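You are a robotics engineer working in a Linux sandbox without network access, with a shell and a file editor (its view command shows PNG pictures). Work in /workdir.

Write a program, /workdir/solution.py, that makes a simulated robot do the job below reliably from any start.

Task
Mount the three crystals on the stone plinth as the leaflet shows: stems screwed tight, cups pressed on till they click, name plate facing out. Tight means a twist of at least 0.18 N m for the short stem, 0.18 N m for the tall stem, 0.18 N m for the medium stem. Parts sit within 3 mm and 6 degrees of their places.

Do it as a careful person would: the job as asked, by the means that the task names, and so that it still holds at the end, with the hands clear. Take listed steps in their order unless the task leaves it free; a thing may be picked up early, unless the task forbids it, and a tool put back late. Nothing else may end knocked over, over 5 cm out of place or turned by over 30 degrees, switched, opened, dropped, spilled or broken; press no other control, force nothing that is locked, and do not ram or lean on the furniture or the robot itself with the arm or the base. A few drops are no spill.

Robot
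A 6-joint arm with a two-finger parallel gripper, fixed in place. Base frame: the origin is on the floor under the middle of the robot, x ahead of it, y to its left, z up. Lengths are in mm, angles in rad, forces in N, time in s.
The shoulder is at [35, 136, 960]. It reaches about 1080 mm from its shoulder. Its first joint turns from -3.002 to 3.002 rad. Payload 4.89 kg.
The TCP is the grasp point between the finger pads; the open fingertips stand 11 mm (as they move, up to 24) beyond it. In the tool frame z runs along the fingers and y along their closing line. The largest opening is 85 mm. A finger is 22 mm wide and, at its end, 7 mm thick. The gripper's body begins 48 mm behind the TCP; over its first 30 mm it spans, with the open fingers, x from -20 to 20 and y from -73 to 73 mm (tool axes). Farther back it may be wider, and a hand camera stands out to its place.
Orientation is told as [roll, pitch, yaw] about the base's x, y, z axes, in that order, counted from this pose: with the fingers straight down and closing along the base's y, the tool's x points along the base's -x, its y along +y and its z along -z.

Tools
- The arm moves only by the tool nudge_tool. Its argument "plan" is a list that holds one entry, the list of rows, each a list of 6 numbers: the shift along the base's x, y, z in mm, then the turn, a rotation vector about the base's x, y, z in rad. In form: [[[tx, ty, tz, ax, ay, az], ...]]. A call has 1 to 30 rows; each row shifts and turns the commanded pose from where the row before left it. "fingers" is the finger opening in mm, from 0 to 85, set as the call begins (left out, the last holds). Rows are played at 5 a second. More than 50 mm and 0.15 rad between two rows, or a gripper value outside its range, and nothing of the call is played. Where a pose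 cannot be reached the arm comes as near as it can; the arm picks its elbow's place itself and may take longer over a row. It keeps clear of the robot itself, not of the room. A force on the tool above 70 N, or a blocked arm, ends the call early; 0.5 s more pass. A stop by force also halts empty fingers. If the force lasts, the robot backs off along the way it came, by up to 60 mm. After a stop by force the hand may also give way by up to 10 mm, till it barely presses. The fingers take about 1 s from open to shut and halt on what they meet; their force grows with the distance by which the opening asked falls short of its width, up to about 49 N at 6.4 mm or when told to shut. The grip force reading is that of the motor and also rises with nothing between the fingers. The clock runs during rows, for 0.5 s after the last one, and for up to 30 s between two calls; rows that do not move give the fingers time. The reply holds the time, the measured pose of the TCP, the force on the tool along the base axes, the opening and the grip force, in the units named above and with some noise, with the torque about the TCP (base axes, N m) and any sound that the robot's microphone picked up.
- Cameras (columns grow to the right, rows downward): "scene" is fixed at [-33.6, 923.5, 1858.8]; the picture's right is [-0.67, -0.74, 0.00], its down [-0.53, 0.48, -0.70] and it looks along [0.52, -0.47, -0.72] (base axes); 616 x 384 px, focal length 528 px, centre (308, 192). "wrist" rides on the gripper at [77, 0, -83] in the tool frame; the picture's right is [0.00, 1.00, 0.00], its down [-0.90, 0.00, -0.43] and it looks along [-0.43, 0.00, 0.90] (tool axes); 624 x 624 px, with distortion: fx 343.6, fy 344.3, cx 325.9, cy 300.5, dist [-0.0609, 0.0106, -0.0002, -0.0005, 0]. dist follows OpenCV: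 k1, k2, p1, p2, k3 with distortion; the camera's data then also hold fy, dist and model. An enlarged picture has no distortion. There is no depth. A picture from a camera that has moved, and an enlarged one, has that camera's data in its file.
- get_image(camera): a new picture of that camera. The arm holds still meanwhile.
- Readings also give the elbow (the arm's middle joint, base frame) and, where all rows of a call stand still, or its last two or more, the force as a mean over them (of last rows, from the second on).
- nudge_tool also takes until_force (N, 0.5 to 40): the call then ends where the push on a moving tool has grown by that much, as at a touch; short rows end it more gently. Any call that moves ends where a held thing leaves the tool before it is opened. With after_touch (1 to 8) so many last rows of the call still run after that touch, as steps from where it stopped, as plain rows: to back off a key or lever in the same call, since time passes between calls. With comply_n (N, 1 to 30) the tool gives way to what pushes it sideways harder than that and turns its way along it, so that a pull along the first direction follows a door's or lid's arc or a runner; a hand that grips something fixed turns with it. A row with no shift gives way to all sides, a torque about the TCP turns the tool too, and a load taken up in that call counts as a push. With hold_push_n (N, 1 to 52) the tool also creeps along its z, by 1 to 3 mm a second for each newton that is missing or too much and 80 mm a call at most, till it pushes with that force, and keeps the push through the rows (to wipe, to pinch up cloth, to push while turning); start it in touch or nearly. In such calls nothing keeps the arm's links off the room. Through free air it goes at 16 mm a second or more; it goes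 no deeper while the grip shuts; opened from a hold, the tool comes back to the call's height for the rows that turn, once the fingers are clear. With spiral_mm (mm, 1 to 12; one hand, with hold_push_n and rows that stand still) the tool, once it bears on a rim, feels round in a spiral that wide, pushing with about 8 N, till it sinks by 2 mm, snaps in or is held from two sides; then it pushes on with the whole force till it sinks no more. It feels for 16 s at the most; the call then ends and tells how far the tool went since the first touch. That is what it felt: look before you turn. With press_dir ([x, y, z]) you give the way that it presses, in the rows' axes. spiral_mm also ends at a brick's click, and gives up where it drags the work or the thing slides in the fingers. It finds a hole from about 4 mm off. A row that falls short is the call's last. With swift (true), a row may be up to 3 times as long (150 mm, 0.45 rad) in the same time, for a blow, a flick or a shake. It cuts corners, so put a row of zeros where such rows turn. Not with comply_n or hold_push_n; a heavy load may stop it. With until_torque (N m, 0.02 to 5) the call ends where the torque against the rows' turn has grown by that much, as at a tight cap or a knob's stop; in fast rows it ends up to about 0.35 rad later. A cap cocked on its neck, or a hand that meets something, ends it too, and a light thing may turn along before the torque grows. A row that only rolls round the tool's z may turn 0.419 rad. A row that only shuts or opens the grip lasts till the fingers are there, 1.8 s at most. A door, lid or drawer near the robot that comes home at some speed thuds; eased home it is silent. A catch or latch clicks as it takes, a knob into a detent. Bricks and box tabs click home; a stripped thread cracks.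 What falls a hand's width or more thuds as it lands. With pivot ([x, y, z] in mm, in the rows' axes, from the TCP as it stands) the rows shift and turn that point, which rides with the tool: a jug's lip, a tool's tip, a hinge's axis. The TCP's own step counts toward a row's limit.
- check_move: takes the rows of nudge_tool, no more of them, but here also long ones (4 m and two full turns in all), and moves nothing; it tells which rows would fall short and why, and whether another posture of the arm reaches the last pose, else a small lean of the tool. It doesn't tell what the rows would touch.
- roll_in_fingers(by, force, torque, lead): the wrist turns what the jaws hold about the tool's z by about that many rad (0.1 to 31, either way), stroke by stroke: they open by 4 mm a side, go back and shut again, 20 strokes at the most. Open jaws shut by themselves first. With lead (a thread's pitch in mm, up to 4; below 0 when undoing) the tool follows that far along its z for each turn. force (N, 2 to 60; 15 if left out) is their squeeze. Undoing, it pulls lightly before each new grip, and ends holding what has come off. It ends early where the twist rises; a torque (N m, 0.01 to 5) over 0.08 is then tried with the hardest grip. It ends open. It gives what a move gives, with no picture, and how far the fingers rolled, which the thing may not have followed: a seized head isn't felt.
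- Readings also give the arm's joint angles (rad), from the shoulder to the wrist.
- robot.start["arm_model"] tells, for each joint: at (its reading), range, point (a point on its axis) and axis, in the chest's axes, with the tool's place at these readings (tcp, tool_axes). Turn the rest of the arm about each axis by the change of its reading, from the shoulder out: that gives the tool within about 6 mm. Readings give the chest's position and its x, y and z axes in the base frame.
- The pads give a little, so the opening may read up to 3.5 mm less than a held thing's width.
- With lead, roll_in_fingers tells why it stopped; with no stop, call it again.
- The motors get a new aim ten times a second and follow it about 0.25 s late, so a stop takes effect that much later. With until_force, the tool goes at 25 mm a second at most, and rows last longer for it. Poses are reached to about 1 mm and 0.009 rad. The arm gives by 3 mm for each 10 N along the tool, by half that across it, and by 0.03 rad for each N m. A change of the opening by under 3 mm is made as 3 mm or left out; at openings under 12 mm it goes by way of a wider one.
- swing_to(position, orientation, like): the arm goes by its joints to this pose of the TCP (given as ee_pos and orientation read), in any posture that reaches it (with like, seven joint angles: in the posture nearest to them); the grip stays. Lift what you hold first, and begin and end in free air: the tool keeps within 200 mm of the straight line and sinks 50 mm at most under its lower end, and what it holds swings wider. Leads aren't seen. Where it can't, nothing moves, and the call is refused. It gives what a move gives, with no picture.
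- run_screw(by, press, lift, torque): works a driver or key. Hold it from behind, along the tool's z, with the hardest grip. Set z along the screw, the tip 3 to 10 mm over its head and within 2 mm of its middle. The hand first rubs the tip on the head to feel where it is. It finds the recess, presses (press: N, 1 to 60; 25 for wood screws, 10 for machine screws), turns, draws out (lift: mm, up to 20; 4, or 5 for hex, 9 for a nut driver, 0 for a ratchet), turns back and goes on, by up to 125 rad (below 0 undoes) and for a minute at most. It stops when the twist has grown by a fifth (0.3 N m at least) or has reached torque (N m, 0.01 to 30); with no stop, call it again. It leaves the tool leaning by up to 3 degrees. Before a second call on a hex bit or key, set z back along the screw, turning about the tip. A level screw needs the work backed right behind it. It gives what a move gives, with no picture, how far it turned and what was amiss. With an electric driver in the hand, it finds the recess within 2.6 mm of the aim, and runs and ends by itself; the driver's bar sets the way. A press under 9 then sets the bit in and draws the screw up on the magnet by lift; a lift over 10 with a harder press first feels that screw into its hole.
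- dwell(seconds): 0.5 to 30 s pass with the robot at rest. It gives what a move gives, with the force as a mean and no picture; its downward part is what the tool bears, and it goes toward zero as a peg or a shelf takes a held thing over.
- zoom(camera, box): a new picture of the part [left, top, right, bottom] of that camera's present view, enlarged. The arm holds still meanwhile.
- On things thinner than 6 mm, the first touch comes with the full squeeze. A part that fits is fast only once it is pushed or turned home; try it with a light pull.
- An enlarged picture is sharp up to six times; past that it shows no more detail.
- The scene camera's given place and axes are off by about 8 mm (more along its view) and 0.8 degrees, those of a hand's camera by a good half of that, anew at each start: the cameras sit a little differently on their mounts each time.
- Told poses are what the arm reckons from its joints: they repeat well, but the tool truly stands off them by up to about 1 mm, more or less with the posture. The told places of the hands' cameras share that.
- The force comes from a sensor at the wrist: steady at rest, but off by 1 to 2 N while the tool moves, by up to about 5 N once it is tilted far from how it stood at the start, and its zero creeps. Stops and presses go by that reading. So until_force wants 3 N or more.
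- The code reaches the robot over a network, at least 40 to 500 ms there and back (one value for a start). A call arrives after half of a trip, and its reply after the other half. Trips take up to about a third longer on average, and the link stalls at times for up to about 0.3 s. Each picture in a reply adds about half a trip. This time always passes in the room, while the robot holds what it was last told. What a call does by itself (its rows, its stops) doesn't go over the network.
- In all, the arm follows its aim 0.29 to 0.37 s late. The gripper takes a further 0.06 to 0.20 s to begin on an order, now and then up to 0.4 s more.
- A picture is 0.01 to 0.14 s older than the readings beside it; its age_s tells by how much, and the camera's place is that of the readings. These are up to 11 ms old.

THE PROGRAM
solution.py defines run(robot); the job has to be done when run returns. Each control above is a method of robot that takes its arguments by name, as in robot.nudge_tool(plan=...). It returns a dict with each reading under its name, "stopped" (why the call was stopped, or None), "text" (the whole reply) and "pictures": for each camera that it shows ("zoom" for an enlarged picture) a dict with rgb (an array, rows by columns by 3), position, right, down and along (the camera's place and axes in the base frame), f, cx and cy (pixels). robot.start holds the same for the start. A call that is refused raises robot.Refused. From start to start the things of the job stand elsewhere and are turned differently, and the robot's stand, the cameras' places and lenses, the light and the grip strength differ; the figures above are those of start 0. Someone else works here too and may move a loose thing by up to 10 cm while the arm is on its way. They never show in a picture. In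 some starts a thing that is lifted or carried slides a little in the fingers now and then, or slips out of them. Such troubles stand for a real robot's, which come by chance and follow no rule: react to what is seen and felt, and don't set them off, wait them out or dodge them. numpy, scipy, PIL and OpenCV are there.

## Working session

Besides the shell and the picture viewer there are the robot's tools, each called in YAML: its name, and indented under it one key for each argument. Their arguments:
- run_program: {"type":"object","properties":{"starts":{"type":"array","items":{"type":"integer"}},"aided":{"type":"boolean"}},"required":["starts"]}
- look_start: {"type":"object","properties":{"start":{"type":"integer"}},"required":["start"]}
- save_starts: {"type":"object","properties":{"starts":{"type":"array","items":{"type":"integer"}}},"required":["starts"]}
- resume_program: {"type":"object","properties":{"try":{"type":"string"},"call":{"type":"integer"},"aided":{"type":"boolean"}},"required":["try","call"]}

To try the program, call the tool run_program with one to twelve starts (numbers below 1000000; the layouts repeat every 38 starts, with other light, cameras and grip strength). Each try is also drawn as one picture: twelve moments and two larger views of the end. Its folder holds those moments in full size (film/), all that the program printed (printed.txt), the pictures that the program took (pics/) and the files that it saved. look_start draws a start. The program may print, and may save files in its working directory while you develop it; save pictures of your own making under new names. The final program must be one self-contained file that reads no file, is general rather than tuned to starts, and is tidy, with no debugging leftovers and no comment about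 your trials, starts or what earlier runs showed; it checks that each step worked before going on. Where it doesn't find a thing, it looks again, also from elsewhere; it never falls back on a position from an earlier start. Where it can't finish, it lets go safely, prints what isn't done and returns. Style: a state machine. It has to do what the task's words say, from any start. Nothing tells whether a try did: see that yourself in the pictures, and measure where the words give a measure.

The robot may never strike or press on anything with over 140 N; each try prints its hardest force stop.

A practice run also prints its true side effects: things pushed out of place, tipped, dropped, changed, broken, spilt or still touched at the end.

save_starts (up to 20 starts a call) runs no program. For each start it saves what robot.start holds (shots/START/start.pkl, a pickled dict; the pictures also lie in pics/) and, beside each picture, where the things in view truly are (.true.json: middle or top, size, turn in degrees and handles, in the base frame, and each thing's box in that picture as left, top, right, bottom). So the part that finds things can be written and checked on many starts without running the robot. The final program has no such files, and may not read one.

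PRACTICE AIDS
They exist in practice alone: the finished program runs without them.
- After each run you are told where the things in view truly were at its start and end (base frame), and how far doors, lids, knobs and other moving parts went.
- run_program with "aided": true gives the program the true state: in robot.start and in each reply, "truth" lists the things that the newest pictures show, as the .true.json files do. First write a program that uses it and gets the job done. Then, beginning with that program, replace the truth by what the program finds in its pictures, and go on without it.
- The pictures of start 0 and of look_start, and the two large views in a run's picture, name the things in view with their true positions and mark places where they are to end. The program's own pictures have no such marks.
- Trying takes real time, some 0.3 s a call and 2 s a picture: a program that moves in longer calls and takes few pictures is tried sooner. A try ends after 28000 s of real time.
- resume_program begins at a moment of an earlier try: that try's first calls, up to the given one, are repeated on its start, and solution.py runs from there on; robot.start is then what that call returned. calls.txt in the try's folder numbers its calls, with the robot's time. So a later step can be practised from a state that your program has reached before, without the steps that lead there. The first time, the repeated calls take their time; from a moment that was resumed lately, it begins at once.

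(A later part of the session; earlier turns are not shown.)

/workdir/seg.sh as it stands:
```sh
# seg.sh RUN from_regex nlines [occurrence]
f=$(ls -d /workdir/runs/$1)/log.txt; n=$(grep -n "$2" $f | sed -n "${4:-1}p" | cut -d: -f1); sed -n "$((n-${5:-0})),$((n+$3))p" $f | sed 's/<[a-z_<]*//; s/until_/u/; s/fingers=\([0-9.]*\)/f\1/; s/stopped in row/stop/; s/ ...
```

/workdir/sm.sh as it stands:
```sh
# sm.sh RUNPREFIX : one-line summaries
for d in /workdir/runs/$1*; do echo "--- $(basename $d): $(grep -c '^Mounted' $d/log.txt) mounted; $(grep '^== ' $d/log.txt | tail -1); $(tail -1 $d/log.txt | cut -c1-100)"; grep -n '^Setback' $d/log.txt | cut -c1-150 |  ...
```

run_program:
  starts: [1,3,5,6,7,9,12,13]
  aided: true

```text
start 1: the program ran to its end; ended at 1596 s after 822 calls; force stops 0; side effects: none; picture: runs/023_start1/film.png
truly, at the start (base frame, mm): stone plinth middle [676.0, -386.0, 764.0], turned 46.0 degrees; step plate middle [582.0, -258.0, 761.0], turned -102.0 degrees; name plate middle [479.0, -532.0, 765.0], turned -130.0 degrees; rose quartz ball middle [467.0, -361.0, 764.0], turned -110.0 degrees; amethyst point middle [748.0, -444.0, 778.0], turned -89.0 degrees; selenite tower middle [558.0, -613.0, 774.0], turned 133.0 degrees; short stem middle [625.0, -95.0, 753.0], turned 19.0 degrees; claw cup middle [848.0, -297.0, 767.0], turned -62.0 degrees; tall stem middle [873.0, -400.0, 754.0], turned 59.0 degrees; deep cup middle [875.0, -32.0, 756.0], turned -98.0 degrees; medium stem middle [962.0, -373.0, 753.0], turned -63.0 degrees; wide cup middle [760.0, -101.0, 750.0], turned 116.0 degrees; crystal board middle [422.0, -483.0, 749.0], turned -130.0 degrees; plate rest middle [582.0, -258.0, 749.0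], turned -102.0 degrees
truly, at the end (base frame, mm): stone plinth middle [676.0, -385.0, 764.0], turned 46.0 degrees; step plate middle [665.0, -375.0, 776.0], turned -134.0 degrees; name plate middle [702.0, -410.0, 789.0], turned 46.0 degrees; rose quartz ball middle [610.0, -433.0, 864.0], turned -109.0 degrees; amethyst point middle [666.0, -376.0, 931.0], turned -59.0 degrees; selenite tower middle [720.0, -318.0, 897.0], turned 162.0 degrees; short stem middle [610.0, -433.0, 806.0], turned 126.0 degrees; claw cup middle [610.0, -433.0, 841.0], turned -74.0 degrees; tall stem middle [666.0, -376.0, 833.0], turned 151.0 degrees; deep cup middle [666.0, -376.0, 895.0], turned -124.0 degrees; medium stem middle [721.0, -318.0, 818.0], turned 117.0 degrees; wide cup middle [721.0, -318.0, 860.0], turned 131.0 degrees; crystal board middle [422.0, -483.0, 749.0], turned -130.0 degrees; plate rest middle [582.0, -258.0, 749.0], turned -102.0 degrees

start 3: the program ran to its end; ended at 1656 s after 788 calls; force stops 0; side effects: none; picture: runs/023_start3/film.png
truly, at the start (base frame, mm): stone plinth middle [729.0, 224.0, 764.0], turned 86.0 degrees; step plate middle [601.0, 236.0, 761.0], turned -86.0 degrees; name plate middle [712.0, -56.0, 765.0], turned -95.0 degrees; rose quartz ball middle [883.0, -110.0, 764.0], turned 45.0 degrees; amethyst point middle [553.0, 12.0, 788.0], turned 13.0 degrees; selenite tower middle [533.0, 83.0, 774.0], turned -85.0 degrees; short stem middle [507.0, 225.0, 753.0], turned -104.0 degrees; claw cup middle [681.0, 549.0, 767.0], turned 82.0 degrees; tall stem middle [792.0, 589.0, 758.0], turned 85.0 degrees; deep cup middle [682.0, 445.0, 766.0], turned -49.0 degrees; medium stem middle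 [863.0, 463.0, 753.0], turned -39.0 degrees; wide cup middle [540.0, 549.0, 750.0], turned 36.0 degrees; crystal board middle [637.0, -50.0, 749.0], turned -95.0 degrees; plate rest middle [601.0, 236.0, 749.0], turned -86.0 degrees
truly, at the end (base frame, mm): stone plinth middle [729.0, 224.0, 764.0], turned 86.0 degrees; step plate middle [716.0, 226.0, 776.0], turned -94.0 degrees; name plate middle [765.0, 222.0, 789.0], turned 86.0 degrees; rose quartz ball middle [710.0, 146.0, 864.0], turned 55.0 degrees; amethyst point middle [716.0, 226.0, 931.0], turned 26.0 degrees; selenite tower middle [720.0, 306.0, 897.0], turned -68.0 degrees; short stem middle [710.0, 146.0, 806.0], turned 134.0 degrees; claw cup middle [710.0, 146.0, 841.0], turned 26.0 degrees; tall stem middle [715.0, 225.0, 833.0], turned -15.0 degrees; deep cup middle [715.0, 225.0, 895.0], turned -67.0 degrees; medium stem middle [721.0, 305.0, 818.0], turned 134.0 degrees; wide cup middle [721.0, 305.0, 860.0], turned -55.0 degrees; crystal board middle [637.0, -50.0, 749.0], turned -95.0 degrees; plate rest middle [601.0, 236.0, 749.0], turned -86.0 degrees

start 5: the program ran to its end; ended at 1491 s after 659 calls; force stops 0; side effects: none; picture: runs/023_start5/film.png
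truly, at the start (base frame, mm): stone plinth middle [723.0, 226.0, 764.0], turned -92.0 degrees; step plate middle [589.0, 223.0, 761.0], turned -84.0 degrees; name plate middle [747.0, -53.0, 765.0], turned -92.0 degrees; rose quartz ball middle [684.0, 51.0, 764.0], turned 90.0 degrees; amethyst point middle [535.0, 21.0, 778.0], turned -122.0 degrees; selenite tower middle [814.0, -34.0, 774.0], turned 86.0 degrees; short stem middle [828.0, 263.0, 753.0], turned -28.0 degrees; claw cup middle [872.0, 470.0, 757.0], turned -160.0 degrees; tall stem middle [639.0, 570.0, 758.0], turned 148.0 degrees; deep cup middle [653.0, 396.0, 756.0], turned -16.0 degrees; medium stem middle [742.0, 499.0, 763.0], turned -166.0 degrees; wide cup middle [881.0, 342.0, 750.0], turned 3.0 degrees; crystal board middle [672.0, -51.0, 749.0], turned -92.0 degrees; crystal stand leaflet middle [970.0, -25.0, 873.0], turned -94.0 degrees
truly, at the end (base frame, mm): stone plinth middle [723.0, 226.0, 764.0], turned -92.0 degrees; step plate middle [737.0, 226.0, 776.0], turned -92.0 degrees; name plate middle [687.0, 227.0, 789.0], turned -92.0 degrees; rose quartz ball middle [739.0, 305.0, 864.0], turned 104.0 degrees; amethyst point middle [737.0, 225.0, 931.0], turned -107.0 degrees; selenite tower middle [735.0, 145.0, 897.0], turned 109.0 degrees; short stem middle [739.0, 305.0, 806.0], turned 122.0 degrees; claw cup middle [739.0, 305.0, 841.0], turned 178.0 degrees; tall stem middle [737.0, 225.0, 834.0], turned -81.0 degrees; deep cup middle [737.0, 225.0, 895.0], turned -48.0 degrees; medium stem middle [735.0, 145.0, 818.0], turned -155.0 degrees; wide cup middle [735.0, 145.0, 860.0], turned -24.0 degrees; crystal board middle [672.0, -51.0, 749.0], turned -92.0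 degrees; crystal stand leaflet middle [970.0, -25.0, 873.0], turned -94.0 degrees

start 6: the program ran to its end; ended at 1485 s after 665 calls; force stops 0; side effects: none; picture: runs/023_start6/film.png
truly, at the start (base frame, mm): stone plinth middle [740.0, 280.0, 764.0], turned -90.0 degrees; step plate middle [589.0, 280.0, 761.0], turned -89.0 degrees; name plate middle [782.0, 24.0, 765.0], turned -95.0 degrees; rose quartz ball middle [827.0, 18.0, 764.0], turned 82.0 degrees; amethyst point middle [540.0, 132.0, 778.0], turned -118.0 degrees; selenite tower middle [879.0, 200.0, 774.0], turned -142.0 degrees; short stem middle [547.0, 616.0, 753.0], turned -67.0 degrees; claw cup middle [634.0, 648.0, 757.0], turned -109.0 degrees; tall stem middle [649.0, 410.0, 753.0], turned -59.0 degrees; deep cup middle [519.0, 458.0, 756.0], turned -84.0 degrees; medium stem middle [770.0, 526.0, 763.0], turned 0.0 degrees; wide cup middle [866.0, 323.0, 750.0], turned -51.0 degrees; crystal board middle [707.0, 31.0, 749.0], turned -95.0 degrees; plate rest middle [590.0, 280.0, 749.0], turned -90.0 degrees
truly, at the end (base frame, mm): stone plinth middle [740.0, 280.0, 764.0], turned -90.0 degrees; step plate middle [754.0, 280.0, 776.0], turned -90.0 degrees; name plate middle [704.0, 280.0, 789.0], turned -90.0 degrees; rose quartz ball middle [754.0, 360.0, 864.0], turned 112.0 degrees; amethyst point middle [754.0, 279.0, 931.0], turned -105.0 degrees; selenite tower middle [754.0, 200.0, 897.0], turned -132.0 degrees; short stem middle [754.0, 360.0, 806.0], turned 117.0 degrees; claw cup middle [754.0, 360.0, 841.0], turned -90.0 degrees; tall stem middle [754.0, 280.0, 833.0], turned 94.0 degrees; deep cup middle [754.0, 280.0, 895.0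], turned -98.0 degrees; medium stem middle [754.0, 200.0, 818.0], turned -174.0 degrees; wide cup middle [754.0, 200.0, 860.0], turned -66.0 degrees; crystal board middle [707.0, 31.0, 749.0], turned -95.0 degrees; plate rest middle [590.0, 280.0, 749.0], turned -90.0 degrees

start 7: the program ran to its end; ended at 1525 s after 756 calls; force stops 0; side effects: none; picture: runs/023_start7/film.png
truly, at the start (base frame, mm): stone plinth middle [786.0, 299.0, 764.0], turned -91.0 degrees; step plate middle [665.0, 280.0, 761.0], turned -87.0 degrees; name plate middle [789.0, 43.0, 765.0], turned -88.0 degrees; rose quartz ball middle [593.0, 119.0, 764.0], turned 35.0 degrees; amethyst point middle [690.0, -73.0, 778.0], turned 78.0 degrees; selenite tower middle [604.0, -79.0, 774.0], turned 55.0 degrees; short stem middle [619.0, 623.0, 753.0], turned -47.0 degrees; claw cup middle [935.0, 469.0, 757.0], turned -98.0 degrees; tall stem middle [647.0, 410.0, 754.0], turned 87.0 degrees; deep cup middle [882.0, 283.0, 756.0], turned 63.0 degrees; medium stem middle [711.0, 522.0, 763.0], turned 169.0 degrees; wide cup middle [577.0, 506.0, 750.0], turned 124.0 degrees; crystal board middle [714.0, 40.0, 749.0], turned -88.0 degrees
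truly, at the end (base frame, mm): stone plinth middle [785.0, 299.0, 764.0], turned -91.0 degrees; step plate middle [800.0, 299.0, 776.0], turned -90.0 degrees; name plate middle [750.0, 300.0, 789.0], turned -90.0 degrees; rose quartz ball middle [800.0, 379.0, 864.0], turned 64.0 degrees; amethyst point middle [800.0, 299.0, 931.0], turned 105.0 degrees; selenite tower middle [799.0, 219.0, 897.0], turned 75.0 degrees; short stem middle [800.0, 379.0, 806.0], turned 128.0 degrees; claw cup middle [800.0, 379.0, 841.0], turned -121.0 degrees; tall stem middle [799.0, 299.0, 833.0], turned 1.0 degrees; deep cup middle [799.0, 299.0, 895.0], turned 57.0 degrees; medium stem middle [799.0, 219.0, 818.0], turned 170.0 degrees; wide cup middle [799.0, 219.0, 860.0], turned 109.0 degrees; crystal board middle [714.0, 40.0, 749.0], turned -88.0 degrees

start 9: the program ran to its end; ended at 1715 s after 862 calls; force stops 0; side effects: none; picture: runs/023_start9/film.png
truly, at the start (base frame, mm): stone plinth middle [828.0, 320.0, 764.0], turned 90.0 degrees; step plate middle [614.0, 229.0, 761.0], turned -68.0 degrees; name plate middle [765.0, 25.0, 765.0], turned -90.0 degrees; rose quartz ball middle [841.0, 93.0, 764.0], turned 14.0 degrees; amethyst point middle [606.0, -82.0, 778.0], turned -155.0 degrees; selenite tower middle [697.0, -118.0, 774.0], turned -55.0 degrees; short stem middle [733.0, 642.0, 762.0], turned 58.0 degrees; claw cup middle [576.0, 403.0, 757.0], turned 45.0 degrees; tall stem middle [685.0, 385.0, 753.0], turned -22.0 degrees; deep cup middle [586.0, 639.0, 756.0], turned -81.0 degrees; medium stem middle [733.0, 313.0, 753.0], turned -138.0 degrees; wide cup middle [539.0, 528.0, 750.0], turned -13.0 degrees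; crystal board middle [690.0, 25.0, 749.0], turned -90.0 degrees; plate rest middle [614.0, 229.0, 749.0], turned -68.0 degrees
truly, at the end (base frame, mm): stone plinth middle [828.0, 320.0, 764.0], turned 90.0 degrees; step plate middle [813.0, 320.0, 776.0], turned -90.0 degrees; name plate middle [578.0, 402.0, 755.0], turned 104.0 degrees; rose quartz ball middle [814.0, 240.0, 864.0], turned 14.0 degrees; amethyst point middle [814.0, 320.0, 931.0], turned -150.0 degrees; selenite tower middle [813.0, 401.0, 897.0], turned 12.0 degrees; short stem middle [814.0, 240.0, 806.0], turned 50.0 degrees; claw cup middle [814.0, 240.0, 841.0], turned 30.0 degrees; tall stem middle [814.0, 320.0, 833.0], turned -161.0 degrees; deep cup middle [814.0, 320.0, 895.0], turned -104.0 degrees; medium stem middle [814.0, 400.0, 818.0], turned 116.0 degrees; wide cup middle [814.0, 400.0, 860.0], turned 4.0 degrees; crystal board middle [690.0, 25.0, 749.0], turned -90.0 degrees; plate rest middle [614.0, 229.0, 749.0], turned -68.0 degrees

start 12: the program ran to its end; ended at 1517 s after 695 calls; force stops 0; side effects: none; picture: runs/023_start12/film.png
truly, at the start (base frame, mm): stone plinth middle [669.0, 168.0, 764.0], turned -94.0 degrees; step plate middle [556.0, 166.0, 761.0], turned -87.0 degrees; name plate middle [715.0, -75.0, 765.0], turned -90.0 degrees; rose quartz ball middle [649.0, -197.0, 764.0], turned -66.0 degrees; amethyst point middle [488.0, 114.0, 778.0], turned 95.0 degrees; selenite tower middle [671.0, 16.0, 778.0], turned -82.0 degrees; short stem middle [802.0, 414.0, 753.0], turned 106.0 degrees; claw cup middle [787.0, 87.0, 757.0], turned 157.0 degrees; tall stem middle [558.0, 299.0, 754.0], turned 115.0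 degrees; deep cup middle [507.0, 562.0, 756.0], turned -102.0 degrees; medium stem middle [480.0, 440.0, 753.0], turned 137.0 degrees; wide cup middle [691.0, 354.0, 750.0], turned 38.0 degrees
truly, at the end (base frame, mm): stone plinth middle [669.0, 168.0, 764.0], turned -94.0 degrees; step plate middle [683.0, 167.0, 776.0], turned -94.0 degrees; name plate middle [633.0, 170.0, 789.0], turned -94.0 degrees; rose quartz ball middle [688.0, 247.0, 864.0], turned -25.0 degrees; amethyst point middle [683.0, 167.0, 931.0], turned 86.0 degrees; selenite tower middle [677.0, 87.0, 897.0], turned -92.0 degrees; short stem middle [688.0, 247.0, 806.0], turned 115.0 degrees; claw cup middle [688.0, 247.0, 841.0], turned 116.0 degrees; tall stem middle [683.0, 167.0, 833.0], turned 74.0 degrees; deep cup middle [683.0, 167.0, 895.0], turned -120.0 degrees; medium stem middle [677.0, 87.0, 818.0], turned -34.0 degrees; wide cup middle [677.0, 87.0, 860.0], turned 77.0 degrees

start 13: the program ran to its end; ended at 3052 s after 1798 calls; force stops 0; side effects: none; picture: runs/023_start13/film.png
truly, at the start (base frame, mm): stone plinth middle [418.0, -723.0, 764.0], turned 70.0 degrees; step plate middle [286.0, -630.0, 761.0], turned -132.0 degrees; name plate middle [204.0, -932.0, 765.0], turned -135.0 degrees; rose quartz ball middle [245.0, -527.0, 764.0], turned 164.0 degrees; amethyst point middle [327.0, -888.0, 778.0], turned 154.0 degrees; selenite tower middle [97.0, -725.0, 774.0], turned -106.0 degrees; short stem middle [640.0, -605.0, 753.0], turned -104.0 degrees; claw cup middle [543.0, -580.0, 767.0], turned -120.0 degrees; tall stem middle [615.0, -563.0, 759.0], turned -67.0 degrees; deep cup middle [436.0, -391.0, 756.0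], turned -20.0 degrees; medium stem middle [362.0, -485.0, 753.0], turned 107.0 degrees; wide cup middle [704.0, -498.0, 750.0], turned 67.0 degrees; peg board middle [551.0, -514.0, 749.0], turned -130.0 degrees; plate rest middle [286.0, -630.0, 749.0], turned -132.0 degrees; blue lead middle [669.0, -258.0, 743.0]
truly, at the end (base frame, mm): stone plinth middle [418.0, -723.0, 764.0], turned 70.0 degrees; step plate middle [404.0, -719.0, 776.0], turned -110.0 degrees; name plate middle [258.0, -816.0, 755.0], turned -59.0 degrees; rose quartz ball middle [377.0, -794.0, 864.0], turned 174.0 degrees; amethyst point middle [405.0, -719.0, 931.0], turned 160.0 degrees; selenite tower middle [433.0, -643.0, 897.0], turned -78.0 degrees; short stem middle [377.0, -794.0, 806.0], turned 15.0 degrees; claw cup middle [377.0, -794.0, 841.0], turned -140.0 degrees; tall stem middle [405.0, -719.0, 833.0], turned -133.0 degrees; deep cup middle [405.0, -719.0, 895.0], turned -71.0 degrees; medium stem middle [433.0, -644.0, 818.0], turned 136.0 degrees; wide cup middle [433.0, -644.0, 860.0], turned 47.0 degrees; peg board middle [551.0, -514.0, 749.0], turned -130.0 degrees; plate rest middle [286.0, -630.0, 749.0], turned -132.0 degrees; blue lead middle [669.0, -258.0, 743.0]
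```

```bash
cd /workdir && ./sm.sh 023 40 | cut -c1-150
```

```text
--- 023_start1: 11 mounted; == withdraw name plate (call 821, cpu 174, real 2312); The crystal stand is complete.
419:Setback: the medium stem is no longer where it was.
429:Setback: the medium stem is not where it was.
1058:Setback: the name plate slid in the fingers.
1068:Setback: the name plate slid in the fingers.
1110:Setback: the name plate slid in the fingers.
1119:Setback: the name plate slid in the fingers.
1127:Setback: the name plate slid in the fingers.
1171:Setback: the name plate slid in the fingers.
1181:Setback: the name plate slid in the fingers.
--- 023_start12: 11 mounted; == withdraw name plate (call 694, cpu 125, real 2203); The crystal stand is complete.
138:Setback: the short stem slid in the fingers.
--- 023_start13: 10 mounted; == withdraw name plate (call 1797, cpu 981, real 4181); Not done: name plate.
89:Setback: the step plate slid in the fingers.
776:Setback: the rose quartz ball is nowhere to be seen.
833:Setback: the rose quartz ball is nowhere to be seen.
890:Setback: the rose quartz ball is nowhere to be seen.
947:Setback: the rose quartz ball is nowhere to be seen.
1004:Setback: the rose quartz ball is nowhere to be seen.
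1061:Setback: the rose quartz ball is nowhere to be seen.
1110:Setback: the rose quartz ball is nowhere to be seen.
1167:Setback: the rose quartz ball is nowhere to be seen.
1224:Setback: the rose quartz ball is nowhere to be seen.
1281:Setback: the rose quartz ball is nowhere to be seen.
1338:Setback: the rose quartz ball is nowhere to be seen.
1395:Setback: the rose quartz ball is nowhere to be seen.
1452:Setback: the rose quartz ball is nowhere to be seen.
1509:Setback: the rose quartz ball is nowhere to be seen.
1639:Setback: the amethyst point slid in the fingers.
1685:Setback: the selenite tower is no longer where it was.
1695:Setback: the selenite tower is not where it was.
1830:Setback: the name plate left the fingers.
1943:Setback: the name plate is no longer where it was.
1977:Setback: the name plate slid in the fingers.
1988:Setback: the name plate had to be laid down.
2067:Setback: there is no way to take the name plate.
2139:Setback: there is no way to take the name plate.
2211:Setback: there is no way to take the name plate.
2279:Setback: the name plate is not where it was.
2343:Setback: there is no way to take the name plate.
2407:Setback: there is no way to take the name plate.
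2486:Setback: there is no way to take the name plate.
2558:Setback: there is no way to take the name plate.
2630:Setback: there is no way to take the name plate.
2702:Setback: there is no way to take the name plate.
2774:Setback: there is no way to take the name plate.
2835:Setback: there is no place to look from.
2845:Setback: the name plate is not where it was.
2916:Setback: there is no way to take the name plate.
2977:Setback: there is no place to look from.
2987:Setback: the name plate is not where it was.
--- 023_start3: 11 mounted; == withdraw name plate (call 787, cpu 148, real 2326); The crystal stand is complete.
514:Setback: the medium stem slid in the fingers.
807:Setback: the wide cup left the fingers.
1053:Setback: the plinth is not where it was.
--- 023_start5: 11 mounted; == withdraw name plate (call 658, cpu 145, real 2214); The crystal stand is complete.
--- 023_start6: 11 mounted; == withdraw name plate (call 664, cpu 115, real 2181); The crystal stand is complete.
--- 023_start7: 11 mounted; == withdraw name plate (call 755, cpu 155, real 2314); The crystal stand is complete.
766:Setback: the wide cup is not fast yet.
949:Setback: the selenite tower left the fingers.
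--- 023_start9: 10 mounted; == withdraw name plate (call 861, cpu 169, real 2491); Not done: name plate.
956:Setback: the name plate left the fingers.
1036:Setback: the name plate slid in the fingers.
1047:Setback: the name plate slid in the fingers.
1057:Setback: the name plate slid in the fingers.
1100:Setback: the name plate slid in the fingers.
1111:Setback: the name plate slid in the fingers.
1151:Setback: the name plate slid in the fingers.
1160:Setback: the name plate slid in the fingers.
1177:Setback: something is under the name plate.
1221:Setback: the name plate slid in the fingers.
1230:Setback: the name plate slid in the fingers.
1239:Setback: the name plate slid in the fingers.
1285:Setback: the name plate slid in the fingers.
1294:Setback: the name plate slid in the fingers.
1302:Setback: the name plate slid in the fingers.
1344:Setback: the name plate slid in the fingers.
```

View /workdir/runs/023_start9/film.png

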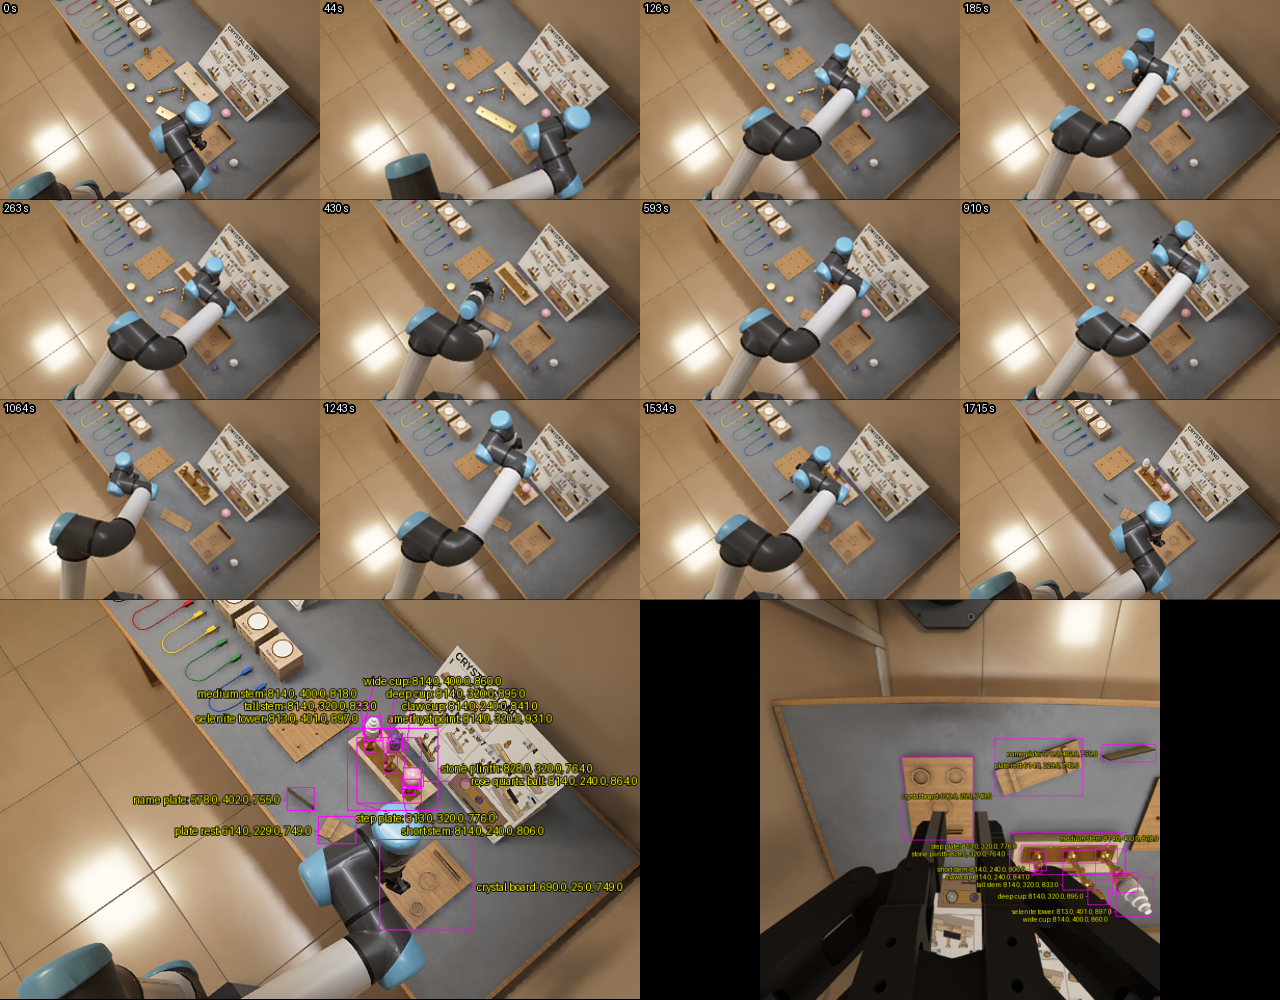

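```bash
cd /workdir && W=200 ./seg.sh 023_start9 'MOVE name plate' 135 1 3
```

```text
MISFIT name plate 310.9 -24.2 3.141
MISFIT name plate 310.9 -24.2 3.141
== grasp name plate (call 625, cpu 116, real 1994)
MOVE name plate True w 3 slant 7 open 19 merit 5.4 [863. 321. 773.] 1.0
#626 travel 14 f19.0| [763.4,60.0,831.7] [0.002,-0.134,-1.569] F[1.7,1.5,-0.9] M[-0.21,0.25,-0.03] g19.3/0 
#627 pic151 take
LAST LOOK name plate 1.0 0.9 err[-0.7,1.3,-1.5] tilt 0/0 yaw+0.2
#628 settle 2 | [764.6,58.8,830.7] [0.001,-0.133,-1.569] F[1.4,1.0,-0.3] M[-0.14,0.21,-0.03] g19.3/0 
#629 settle 2 | [764.6,58.8,830.7] [0.001,-0.133,-1.569] F[1.4,1.4,-0.5] M[-0.20,0.19,-0.03] g19.3/0 
#630 settle 2 | [763.4,59.7,831.7] [0.001,-0.133,-1.569] F[1.7,1.5,-1.1] M[-0.22,0.25,-0.04] g19.3/0 
#631 take 10 uforce=9.0| [763.7,53.5,786.9] [0.001,-0.133,-1.569] F[1.6,1.0,-0.6] M[-0.13,0.23,-0.02] g19.3/0 
#632 fingers 1 f0.0| [763.8,53.6,787.0] [0.001,-0.133,-1.569] F[1.8,1.3,-0.5] M[-0.18,0.21,-0.02] g2.8/38 
#633 fingers 1 f0.0| [763.8,53.6,787.0] [0.001,-0.133,-1.569] F[2.0,1.2,-0.5] M[-0.18,0.21,-0.02] g2.8/38 
#634 pic152 picture_hold
HOLD name plate stay 0.15 0.3 slid 0.16 5.5 held: err[-0.1,1.3,-1.5] tilt 0/0 yaw+0.1 seen: err[-0.0,1.3,-1.7] tilt 0/0 yaw+0.1
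#635 lift 5 uforce=16.0| [764.1,53.6,810.6] [0.001,-0.133,-1.569] F[1.0,1.3,-0.8] M[-0.17,0.14,-0.03] g0.0/31 stop 5: the held thing left the tool
#636 fingers 3 f0.0| [764.1,53.6,810.6] [0.001,-0.133,-1.569] F[1.0,1.3,-0.5] M[-0.14,0.14,-0.03] g0.0/31 
Setback: the name plate left the fingers.
== recover name plate (call 636, cpu 116, real 2012)
== search name plate (call 636, cpu 116, real 2012)
#637 travel 13 f85.0| [704.3,-8.0,1020.5] [0.319,-0.110,-0.704] F[1.0,0.5,0.0] M[-0.02,0.16,0.00] g85.1/0 
#638 pic153 look_round
#639 travel 12 | [821.9,193.1,988.3] [-0.564,0.073,-0.127] F[2.3,1.9,-0.3] M[-0.25,0.27,-0.15] g85.1/0 
#640 pic154 look_round
#641 travel 11 | [593.7,141.1,956.9] [-0.110,-0.853,-0.312] F[1.7,0.6,1.0] M[0.06,0.26,-0.18] g85.1/0 
#642 pic155 look_round
#643 travel 16 | [646.3,-29.9,1090.7] [0.023,0.045,0.210] F[0.7,1.2,-1.3] M[-0.15,0.13,0.00] g85.1/0 
#644 pic156 fly_over
#645 pic157 fly_over
#646 travel 7 | [648.0,155.8,1090.8] [0.012,0.051,0.239] F[1.4,0.9,-0.8] M[-0.11,0.20,0.00] g85.1/0 
#647 pic158 fly_over
#648 pic159 fly_over
#649 travel 7 | [647.2,341.4,1091.1] [-0.004,0.049,0.279] F[1.5,1.0,-0.2] M[-0.13,0.23,0.01] g85.1/0 
#650 pic160 fly_over
#651 pic161 fly_over
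#652 travel 7 | [646.3,525.2,1090.8] [-0.011,0.049,0.311] F[1.4,0.6,-0.3] M[-0.07,0.20,0.00] g85.1/0 
#653 pic162 fly_over
#654 pic163 fly_over
#655 travel 7 | [567.4,637.0,1083.9] [0.094,-0.230,0.325] F[0.5,0.2,-0.5] M[0.01,0.07,0.00] g85.1/0 
#656 pic164 fly_over
#657 pic165 fly_over
#658 travel 6 | [718.6,616.8,1068.1] [0.108,-0.387,0.326] F[0.8,0.3,0.4] M[-0.01,0.15,0.01] g85.1/0 
#659 pic166 fly_over
#660 pic167 fly_over
#661 travel 6 | [752.6,477.4,1083.9] [0.030,-0.249,0.325] F[0.9,0.9,0.4] M[-0.10,0.15,-0.02] g85.1/0 
#662 pic168 fly_over
#663 pic169 fly_over
#664 travel 6 | [796.7,325.6,1091.4] [-0.002,-0.098,0.314] F[1.1,0.9,-0.7] M[-0.10,0.16,0.00] g85.1/0 
#665 pic170 fly_over
#666 pic171 fly_over
#667 travel 7 | [847.3,154.4,1090.8] [0.014,0.045,0.291] F[1.4,0.6,-0.7] M[-0.06,0.24,0.00] g85.1/0 
#668 pic172 fly_over
#669 pic173 fly_over
#670 travel 7 | [794.2,-18.5,1091.4] [-0.047,-0.085,0.279] F[1.3,1.3,-0.3] M[-0.15,0.18,-0.02] g85.1/0 
#671 pic174 fly_over
#672 pic175 fly_over
JUDGE plinth 0.62
JUDGE plate rest 0.81
JUDGE crystal board 0.74
JUDGE peg board 0.76
JUDGE name plate 0.17
JUDGE name plate 0.29
JUDGE name plate 0.29
FLAT crystal board []
FLAT peg board []
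FLAT step plate []
FLAT plate rest []
JUDGE name plate 0.77
PARTS {}
== locate name plate (call 672, cpu 118, real 2055)
#673 travel 9 | [750.0,30.4,915.1] [-0.089,-0.325,0.890] F[0.6,0.3,0.6] M[0.00,0.12,0.01] g85.1/0 
#674 pic176 look_round
#675 travel 9 | [816.1,100.6,885.0] [0.138,0.342,1.181] F[1.8,1.4,-1.4] M[-0.23,0.27,-0.01] g85.1/0 
#676 pic177 look_round
#677 travel 11 | [690.5,119.2,859.3] [-0.852,0.009,1.046] F[2.1,1.3,1.6] M[0.03,0.34,-0.26] g85.1/0 
#678 pic178 look_round
INSPECT name plate 0.9 [-0.3 -1.   0.2] err[-1.4,1.3,-1.2] tilt 0/0 yaw+0.2
== decide name plate (call 678, cpu 118, real 2064)
MISFIT name plate 312.1 -23.8 3.141
MISFIT name plate 312.1 -23.8 3.141
== grasp name plate (call 678, cpu 122, real 2067)
MOVE name plate True w 3 slant 7 open 19 merit 4.8 [863. 321. 773.] 1.0
#679 travel 11 f19.0| [763.3,57.8,832.3] [0.003,0.129,1.576] F[1.0,1.9,0.2] M[-0.25,0.15,-0.02] g19.6/0 
#680 pic179 take
LAST LOOK name plate 0.3 0.76 err[-1.4,1.3,-1.2] tilt 0/0 yaw+0.2
#681 settle 2 | [763.3,58.0,831.2] [0.002,0.129,1.576] F[1.4,1.5,0.1] M[-0.20,0.21,-0.03] g19.6/0 
#682 take 10 uforce=9.0| [763.7,53.0,786.3] [0.002,0.129,1.576] F[1.4,1.3,0.1] M[-0.17,0.19,-0.02] g19.6/0 
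#683 fingers 1 f0.0| [763.8,53.0,786.4] [0.002,0.129,1.576] F[1.4,1.4,-0.1] M[-0.13,0.17,-0.03] g2.8/37 
#684 fingers 1 f0.0| [763.8,53.0,786.4] [0.002,0.129,1.576] F[1.6,1.4,0.0] M[-0.09,0.13,-0.02] g2.8/38 
#685 pic180 picture_hold
HOLD name plate stay 0.71 0.1 slid 0.76 6.9 held: err[-0.1,1.3,-1.2] tilt 0/0 yaw+0.3 seen: err[-0.1,1.3,-1.2] tilt 0/0 yaw+0.3
#686 lift 5 uforce=16.0| [763.7,52.7,810.3] [0.002,0.129,1.576] F[0.9,0.8,-1.5] M[-0.10,0.14,-0.02] g2.8/38 
== carry name plate (call 686, cpu 122, real 2082)
#687 travel 30 | [817.3,182.8,1037.0] [0.014,-0.014,-0.115] F[1.1,0.7,-0.6] M[-0.09,0.16,-0.01] g2.8/38 
#688 travel 26 | [862.8,293.8,842.2] [0.003,0.131,-1.564] F[0.3,1.6,-0.8] M[-0.21,0.06,0.02] g2.8/38 
#689 pic181 picture_hold
HOLD name plate stay 0.12 0.1 slid 0.61 16.6 held: err[-0.3,1.6,-1.3] tilt 0/0 yaw+0.4 seen: err[0.8,1.6,10.0] tilt 7/0 yaw+0.4
Setback: the name plate slid in the fingers.
== recover name plate (call 689, cpu 122, real 2100)
#690 back_off 6 uforce=20.0| [863.0,293.8,866.8] [0.003,0.131,-1.564] F[1.1,1.3,-0.9] M[-0.17,0.17,0.03] g2.8/38 
#691 pic182 picture_hold
HOLD name plate stay 0.67 0.1 slid 0.78 10.5 held: err[-0.1,1.5,10.6] tilt 7/0 yaw+0.4 seen: err[1.0,1.6,10.6] tilt 7/0 yaw+0.4
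== carry name plate (call 691, cpu 123, real 2105)
#692 travel 28 | [701.0,362.0,799.5] [0.003,0.005,-0.529] F[0.9,1.4,-1.1] M[-0.18,0.12,0.00] g2.8/38 
#693 pic183 picture_hold
HOLD name plate stay 0.29 0.4 slid 0.49 12.9 held: err[-2.5,1.2,9.9] tilt 0/7 yaw-0.3 seen: err[-1.4,0.7,16.7] tilt 8/7 yaw-0.3
#694 pic184 picture_hold
HOLD name plate stay 0.36 0.4 slid 0.51 11.9 held: err[-2.5,1.2,9.9] tilt 0/7 yaw-0.3 seen: err[-1.1,0.6,13.5] tilt 10/7 yaw-0.3
Setback: the name plate slid in the fingers.
== recover name plate (call 694, cpu 124, real 2117)
#695 pic185 picture_hold
HOLD name plate stay 0.43 0.2 slid 0.48 4.4 held: err[-1.2,0.4,13.5] tilt 10/7 yaw-0.3 seen: err[-1.1,0.6,13.4] tilt 10/7 yaw-0.3
#696 pic186 picture_hold
HOLD name plate stay 0.51 0.2 slid 0.5 3.1 held: err[-1.2,0.4,13.5] tilt 10/7 yaw-0.3 seen: err[-1.1,0.6,13.4] tilt 10/7 yaw-0.3
== carry name plate (call 696, cpu 126, real 2122)
#697 travel 4 | [697.0,364.3,800.7] [0.000,-0.180,-0.524] F[1.0,0.9,-0.4] M[-0.09,0.13,-0.04] g2.8/37 
#698 pic187 picture_hold
HOLD name plate stay 0.61 0.2 slid 0.81 37.8 held: err[-3.1,1.4,13.4] tilt 0/18 yaw-0.0 seen: err[0.2,-0.9,-10.4] tilt 19/18 yaw-0.0
Setback: the name plate slid in the fingers.
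== recover name plate (call 698, cpu 126, real 2127)
#699 back_off 6 uforce=20.0| [696.7,364.1,825.4] [0.000,-0.178,-0.523] F[1.1,1.4,-0.6] M[-0.17,0.16,-0.06] g2.8/38 
#700 pic188 picture_hold
HOLD name plate stay 0.85 0.5 slid 0.92 12.7 held: err[-0.1,0.2,-10.6] tilt 19/18 yaw+0.0 seen: err[-0.0,-0.0,-10.9] tilt 19/18 yaw+0.0
== carry name plate (call 700, cpu 127, real 2131)
#701 travel 6 | [703.6,360.6,816.6] [0.002,0.147,-0.523] F[0.6,1.6,-1.1] M[-0.23,0.09,0.04] g2.8/37 
#702 pic189 picture_hold
HOLD name plate stay 0.81 0.2 slid 0.91 9.3 held: err[-2.1,1.5,-10.6] tilt 0/1 yaw+0.0 seen: err[-2.2,1.1,-10.7] tilt 0/1 yaw+0.0
== set_down name plate (call 702, cpu 127, real 2137)
#703 hover 6 | [703.8,360.5,794.4] [0.002,0.145,-0.523] F[1.1,0.8,-0.6] M[-0.12,0.14,0.02] g2.8/38 
#704 lower 14 uforce=4.0| [703.8,360.5,776.7] [0.002,0.145,-0.523] F[0.7,1.3,-0.1] M[-0.18,0.08,0.04] g2.8/37 stop 14: touch
LOWERED name plate -4.2
#705 fingers 1 f15.8| [703.8,360.5,776.6] [0.002,0.145,-0.523] F[0.6,1.4,-0.1] M[-0.20,0.10,0.06] g16.0/0 
#706 let_go 6 | [709.0,356.8,821.2] [0.002,0.145,-0.523] F[0.6,1.3,-0.7] M[-0.16,0.12,0.02] g16.0/0 
== locate name plate (call 706, cpu 127, real 2147)
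#707 travel 10 f85.0| [703.5,381.8,894.4] [-0.169,-0.222,-0.934] F[1.8,0.9,0.2] M[-0.10,0.25,-0.08] g84.8/0 
#708 pic190 look_round
#709 travel 11 | [620.6,287.6,854.8] [0.660,0.103,-1.128] F[0.9,-0.3,1.0] M[0.05,0.21,0.06] g84.8/0 
#710 pic191 look_round
#711 travel 10 | [703.5,247.4,907.0] [-0.050,0.508,-1.457] F[-0.2,0.5,-1.0] M[0.01,0.01,-0.01] g84.8/0 
```

```bash
cd /workdir && cat dev/off.py | head -90; cat mont.py; ls runs/023_start9/pics | sed -n '300,306p'; cat dev/logger.py
```

```text
"""offline harness: exec src, load a run's pictures"""
import glob,pickle,sys,time,os
sys.path.insert(0,'/workdir')
SRC=''.join(open(f).read() for f in sorted(glob.glob('/workdir/src/[a-z]_*.py')))
open('/tmp/allsrc_%d.py'%os.getpid(),'w').write(SRC)
exec(compile(SRC,'/tmp/allsrc_%d.py'%os.getpid(),'exec'))
TRUTH={}; _f=lambda v,d=1:'['+','.join('%.*f'%(d,x) for x in v)+']'
exec(open('/workdir/dev/state.py').read())
from PIL import Image
from mont import mont
np.set_printoptions(precision=2,suppress=True,linewidth=160)
cv2.setNumThreads(1)
class FakeRobot:
    class Refused(Exception): pass
    def __init__(s,start): s.start=pickle.load(open(f'/workdir/shots/{start%38}/start.pkl','rb'))
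class Data:
    def __init__(s,d):
        s.d=d; s.rec=pickle.load(open(d+'/pics.pkl','rb')); s.files=sorted(glob.glob(d+'/pics/*zoom.png'),key=lambda f:int(os.path.basename(f).split('_')[0]))
        s.start=int(d.split('start')[-1]); s.scene=Scene(); s.arm=Arm(FakeRobot(s.start),s.scene); s.sv=Surveyor(s.arm,s.scene)
    def view(s,k):
        v=View.of(dict(s.rec[k],rgb=np.array(Image.open(s.files[k]).convert('RGB'))),s.arm.optics,min(85,s.rec[k]['gap'])); v.file=s.files[k]; v.k=k; return v
    def idx(s,who):
        out=[]
        for k,r in enumerate(s.rec):
            if who in r['who']: out.append(k)
            elif out: break
        return out
    def views(s,who): return [s.view(k) for k in s.idx(who)]
    def basic(s):
        f=s.arm.robot.start['pictures']['scene']; w=f['position']+f['along']*(740-f['position'][2])/f['along'][2]
        s.sv.wide=s.views('overview'); s.sv.read_overview(750*heading(yaw_of(w))); s.near=s.views('measure_plinth'); s.sv.read_plinth(s.near)
        s.truth=s.rec[s.idx('fly_over')[-1]]['truth']
        return s
def true_flat(t): return level_pose([*t['centre'][:2],t['foot_top_z'][0]],np.radians(t['yaw']))
def draw(v,items,crop=None,size=400):
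    im=np.array(Image.open(v.file).convert('RGB')); k=1; o=np.zeros(2)
    if crop is not None:
        c=v.project(crop[0]); r=crop[1]/v.grain(crop[0]); k=size/(2*r); o=c-r
        im=cv2.warpAffine(im,np.array([[k,0,-k*o[0]],[0,k,-k*o[1]]]),(size,size),flags=cv2.INTER_CUBIC)
    for name,pose in items:
        sh=SHAPES[name]; e=sh.outline(pose.local(v.camera.p))
        for (u,w),wt in zip((v.project(pose.at(e[:,:3]))-o)*k,e[:,6]):
            if abs(u)<3000 and abs(w)<3000: cv2.circle(im,(int(u*8),int(w*8)),7,(0,255,0) if wt>0.5 else (0,200,255),-1,cv2.LINE_AA,3)
    return im
def ortho(v,frame,hx,hy,z,res=0.25):
    im=np.array(Image.open(v.file).convert('RGB'))
    pts=grid(frame,np.arange(-hx,hx,res),np.arange(-hy,hy,res))+z*Z
    im=np.ascontiguousarray(sample(im,v.project(pts)).transpose(1,0,2)[::-1])
    for x in np.arange(-(hx//10)*10,hx,10):
        for y in np.arange(-(hy//10)*10,hy,10): cv2.circle(im,(int((x+hx)/res),int((hy-y)/res)-1),2 if x%50==0 and y%50==0 else 1,(0,255,255) if x%50==0 and y%50==0 else (0,0,255),-1)
    return im
def load_scene(st):
    d=pickle.load(open(f'/workdir/scenes/{st}.pkl','rb')); sc=Scene(); sc.poses={n:Pose(*v) for n,v in d['poses'].items()}; sc.clutter=d['clutter']; b=d['bench']; sc.bench=Bench(Pose(b[0],b[1]),b[2],b[3])
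    for n,p in sc.poses.items():
        if n in WAISTS and (p.axis[2]>0.98 or 'ball' in n): p=sc.poses[n]=p.turned(turn_onto(p.axis,Z),p.at(SHAPES[n].middle)); p.p[2]=sc.bench.level+sc.ground(p.p)
    return sc,Arm(FakeRobot(int(st)),sc)
def load_job(run,call,k=0):
    S=[eval(l) for l in open(f'/workdir/runs/{run}/states.txt') if l.startswith("{'n': %s,"%call)][k]
    J=Job(FakeRobot(int(run.split('start')[-1]))); dev_restore(J,S); J.arm.tool=J.arm.aim; J.arm.joints=J.arm.kinematics.joints(J.arm.aim); return J
def why(J,pose,gap,load=None,spare=0.2,ignore=()):
    arm,sc=J.arm,J.scene; b=arm.bodies(pose,gap,load,spare)
    if b is None: return 'unreachable %s'%arm.kinematics.joints(pose)
    G={n:[(p,SHAPES[n].solids)] for n,p in sc.poses.items() if n!=arm.held and n not in ignore}; G['bench']=[(sc.bench.frame,sc.bench.solids())]
    if len(sc.clutter): G['clutter']=[(sc.bench.frame,sc.clutter)]
    return sorted((round(float(Obstacles(g).gap(x)),1),n,k) for n,g in G.items() for k,x in zip(('fingers','hand','arm','load'),b))[:2]
def states(run): return [eval(l) for l in open(f'/workdir/runs/{run}/states.txt')]
def inspections(run,name):
    """(job, views, truth) for each locate of name"""
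    D=Data('/workdir/runs/'+run); S=states(run)
    for a,b in zip(S,S[1:]):
        if a['state']=='locate' and b['name']==name and name in a['poses']:
            J=Job(FakeRobot(D.start)); dev_restore(J,a); D.arm.optics=J.arm.optics
            ks=[k for k,r in enumerate(D.rec) if a['n']<r['n']<=b['n']]
            if ks: TRUTH.update(D.rec[ks[-1]]['truth']); yield J,[D.view(k) for k in ks]
def searches(run):
    D=Data('/workdir/runs/'+run); S=states(run)
    for a,b in zip(S,S[1:]):
        if a['state']=='search':
            def get(a=a,b=b):
                J=Job(FakeRobot(D.start)); dev_restore(J,a); D.arm.optics=J.arm.optics
                ks=[k for k,r in enumerate(D.rec) if a['n']<r['n']<=b['n']]
                TRUTH.update(D.rec[ks[-1]]['truth']); return J,[D.view(k) for k in ks],{k:Pose(*v) for k,v in b['poses'].items()}
            yield a,get
import sys
from PIL import Image, ImageDraw
def mont(files,out,cols=2,scale=1.0,label=True):
    ims=[Image.open(f).convert('RGB') if isinstance(f,str) else Image.fromarray(f) for f in files]
    ims=[i.resize((int(i.width*scale),int(i.height*scale)),Image.LANCZOS) for i in ims]
    w=max(i.width for i in ims);h=max(i.height for i in ims)
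    rows=(len(ims)+cols-1)//cols
    M=Image.new('RGB',(w*cols,h*rows))
    for k,i in enumerate(ims):
        if label: ImageDraw.Draw(i).text((3,3),files[k][-32:] if isinstance(files[k],str) else str(k),fill=(255,255,0))
        M.paste(i,((k%cols)*w,(k//cols)*h))
    M.save(out)
if __name__=='__main__':
    mont(sys.argv[4:],sys.argv[1],int(sys.argv[2]),float(sys.argv[3]))
673_zoom.png
675_zoom.json
675_zoom.png
677_zoom.json
677_zoom.png
679_zoom.json
679_zoom.png


# ======== development logging (not part of the final program)
import time as _time, pickle as _pickle, builtins as _b, os as _os
_log = open('log.txt', 'w'); _rec = []; TRUTH = {}; _n = [0]; _t0 = _time.time()
def print(*a, **k): _b.print(*a, file=_log, flush=True)
def _f(v, d=1): return '[' + ','.join('%.*f' % (d, x) for x in v) + ']'
_KNOWN = ('time_s', 'ee_pos', 'orientation', 'contact_force', 'moment', 'finger_gap', 'finger_force', 'joint angles', 'elbow', 'chest position', 'chest axes', 'mean force', "joints allow a turn about the tool's z of")
class Spy:
    def __init__(s, robot):
        s._r = robot; s.start = dict(globals().get('START0', {}), **robot.start); s.Refused = robot.Refused
        if 'START0' in globals(): s.start['pictures'] = {'wrist': {}}
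        for t in robot.start.get('truth') or []: TRUTH[t['name']] = t
    def __getattr__(s, name):
        def f(**kw):
            import sys
            r = getattr(s._r, name)(**kw); _n[0] += 1
            for t in r.get('truth') or []: TRUTH[t['name']] = t
            fr = sys._getframe(1); who = []
            while fr and len(who) < 3:
                if fr.f_code.co_name not in ('call', 'play', 'picture', 'close_up', 'look_past', 'straight', 'run', 'work', '<module>', '<genexpr>', '_run_code', '_run_module_as_main'): who.append(fr.f_code.co_name)
                fr = fr.f_back
            who = '<'.join(who)
            if 'ee_pos' in r:
                s.gap = r['finger_gap']
                extra = [l.split('; the commanded')[0].replace('the force on the tool changed by as much as was asked', 'touch') for l in r['text'].split('\n') if l.split(':')[0] not in _KNOWN]
                opts = ' '.join('%s=%s' % (k, round(v, 2) if isinstance(v, float) else v) for k, v in kw.items() if k not in ('plan', 'press_dir'))
                print('#%d t%.0f %s %s %s|' % (_n[0] + _N0[0], r['time_s'], who, len(kw['plan'][0]) if 'plan' in kw else name, opts), _f(r['ee_pos']), _f(r['orientation'], 3), 'F' + _f(r.get('mean force') or r['contact_force']), 'M' + _f(r['moment'], 2), 'g%.1f/%.0f' % (r['finger_gap'], r['finger_force']), '; '.join(extra))
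            elif name == 'zoom':
                p = dict(r['pictures']['zoom']); del p['rgb']
                _rec.append(dict(n=_n[0] + _N0[0], who=who, gap=s.__dict__.get('gap', 85), truth=dict(TRUTH), **p))
                print('#%d pic%d %s' % (_n[0] + _N0[0], len(_rec) - 1, who))
                _pickle.dump(_rec, open('pics.pkl', 'wb'))
            return r
        return f
```

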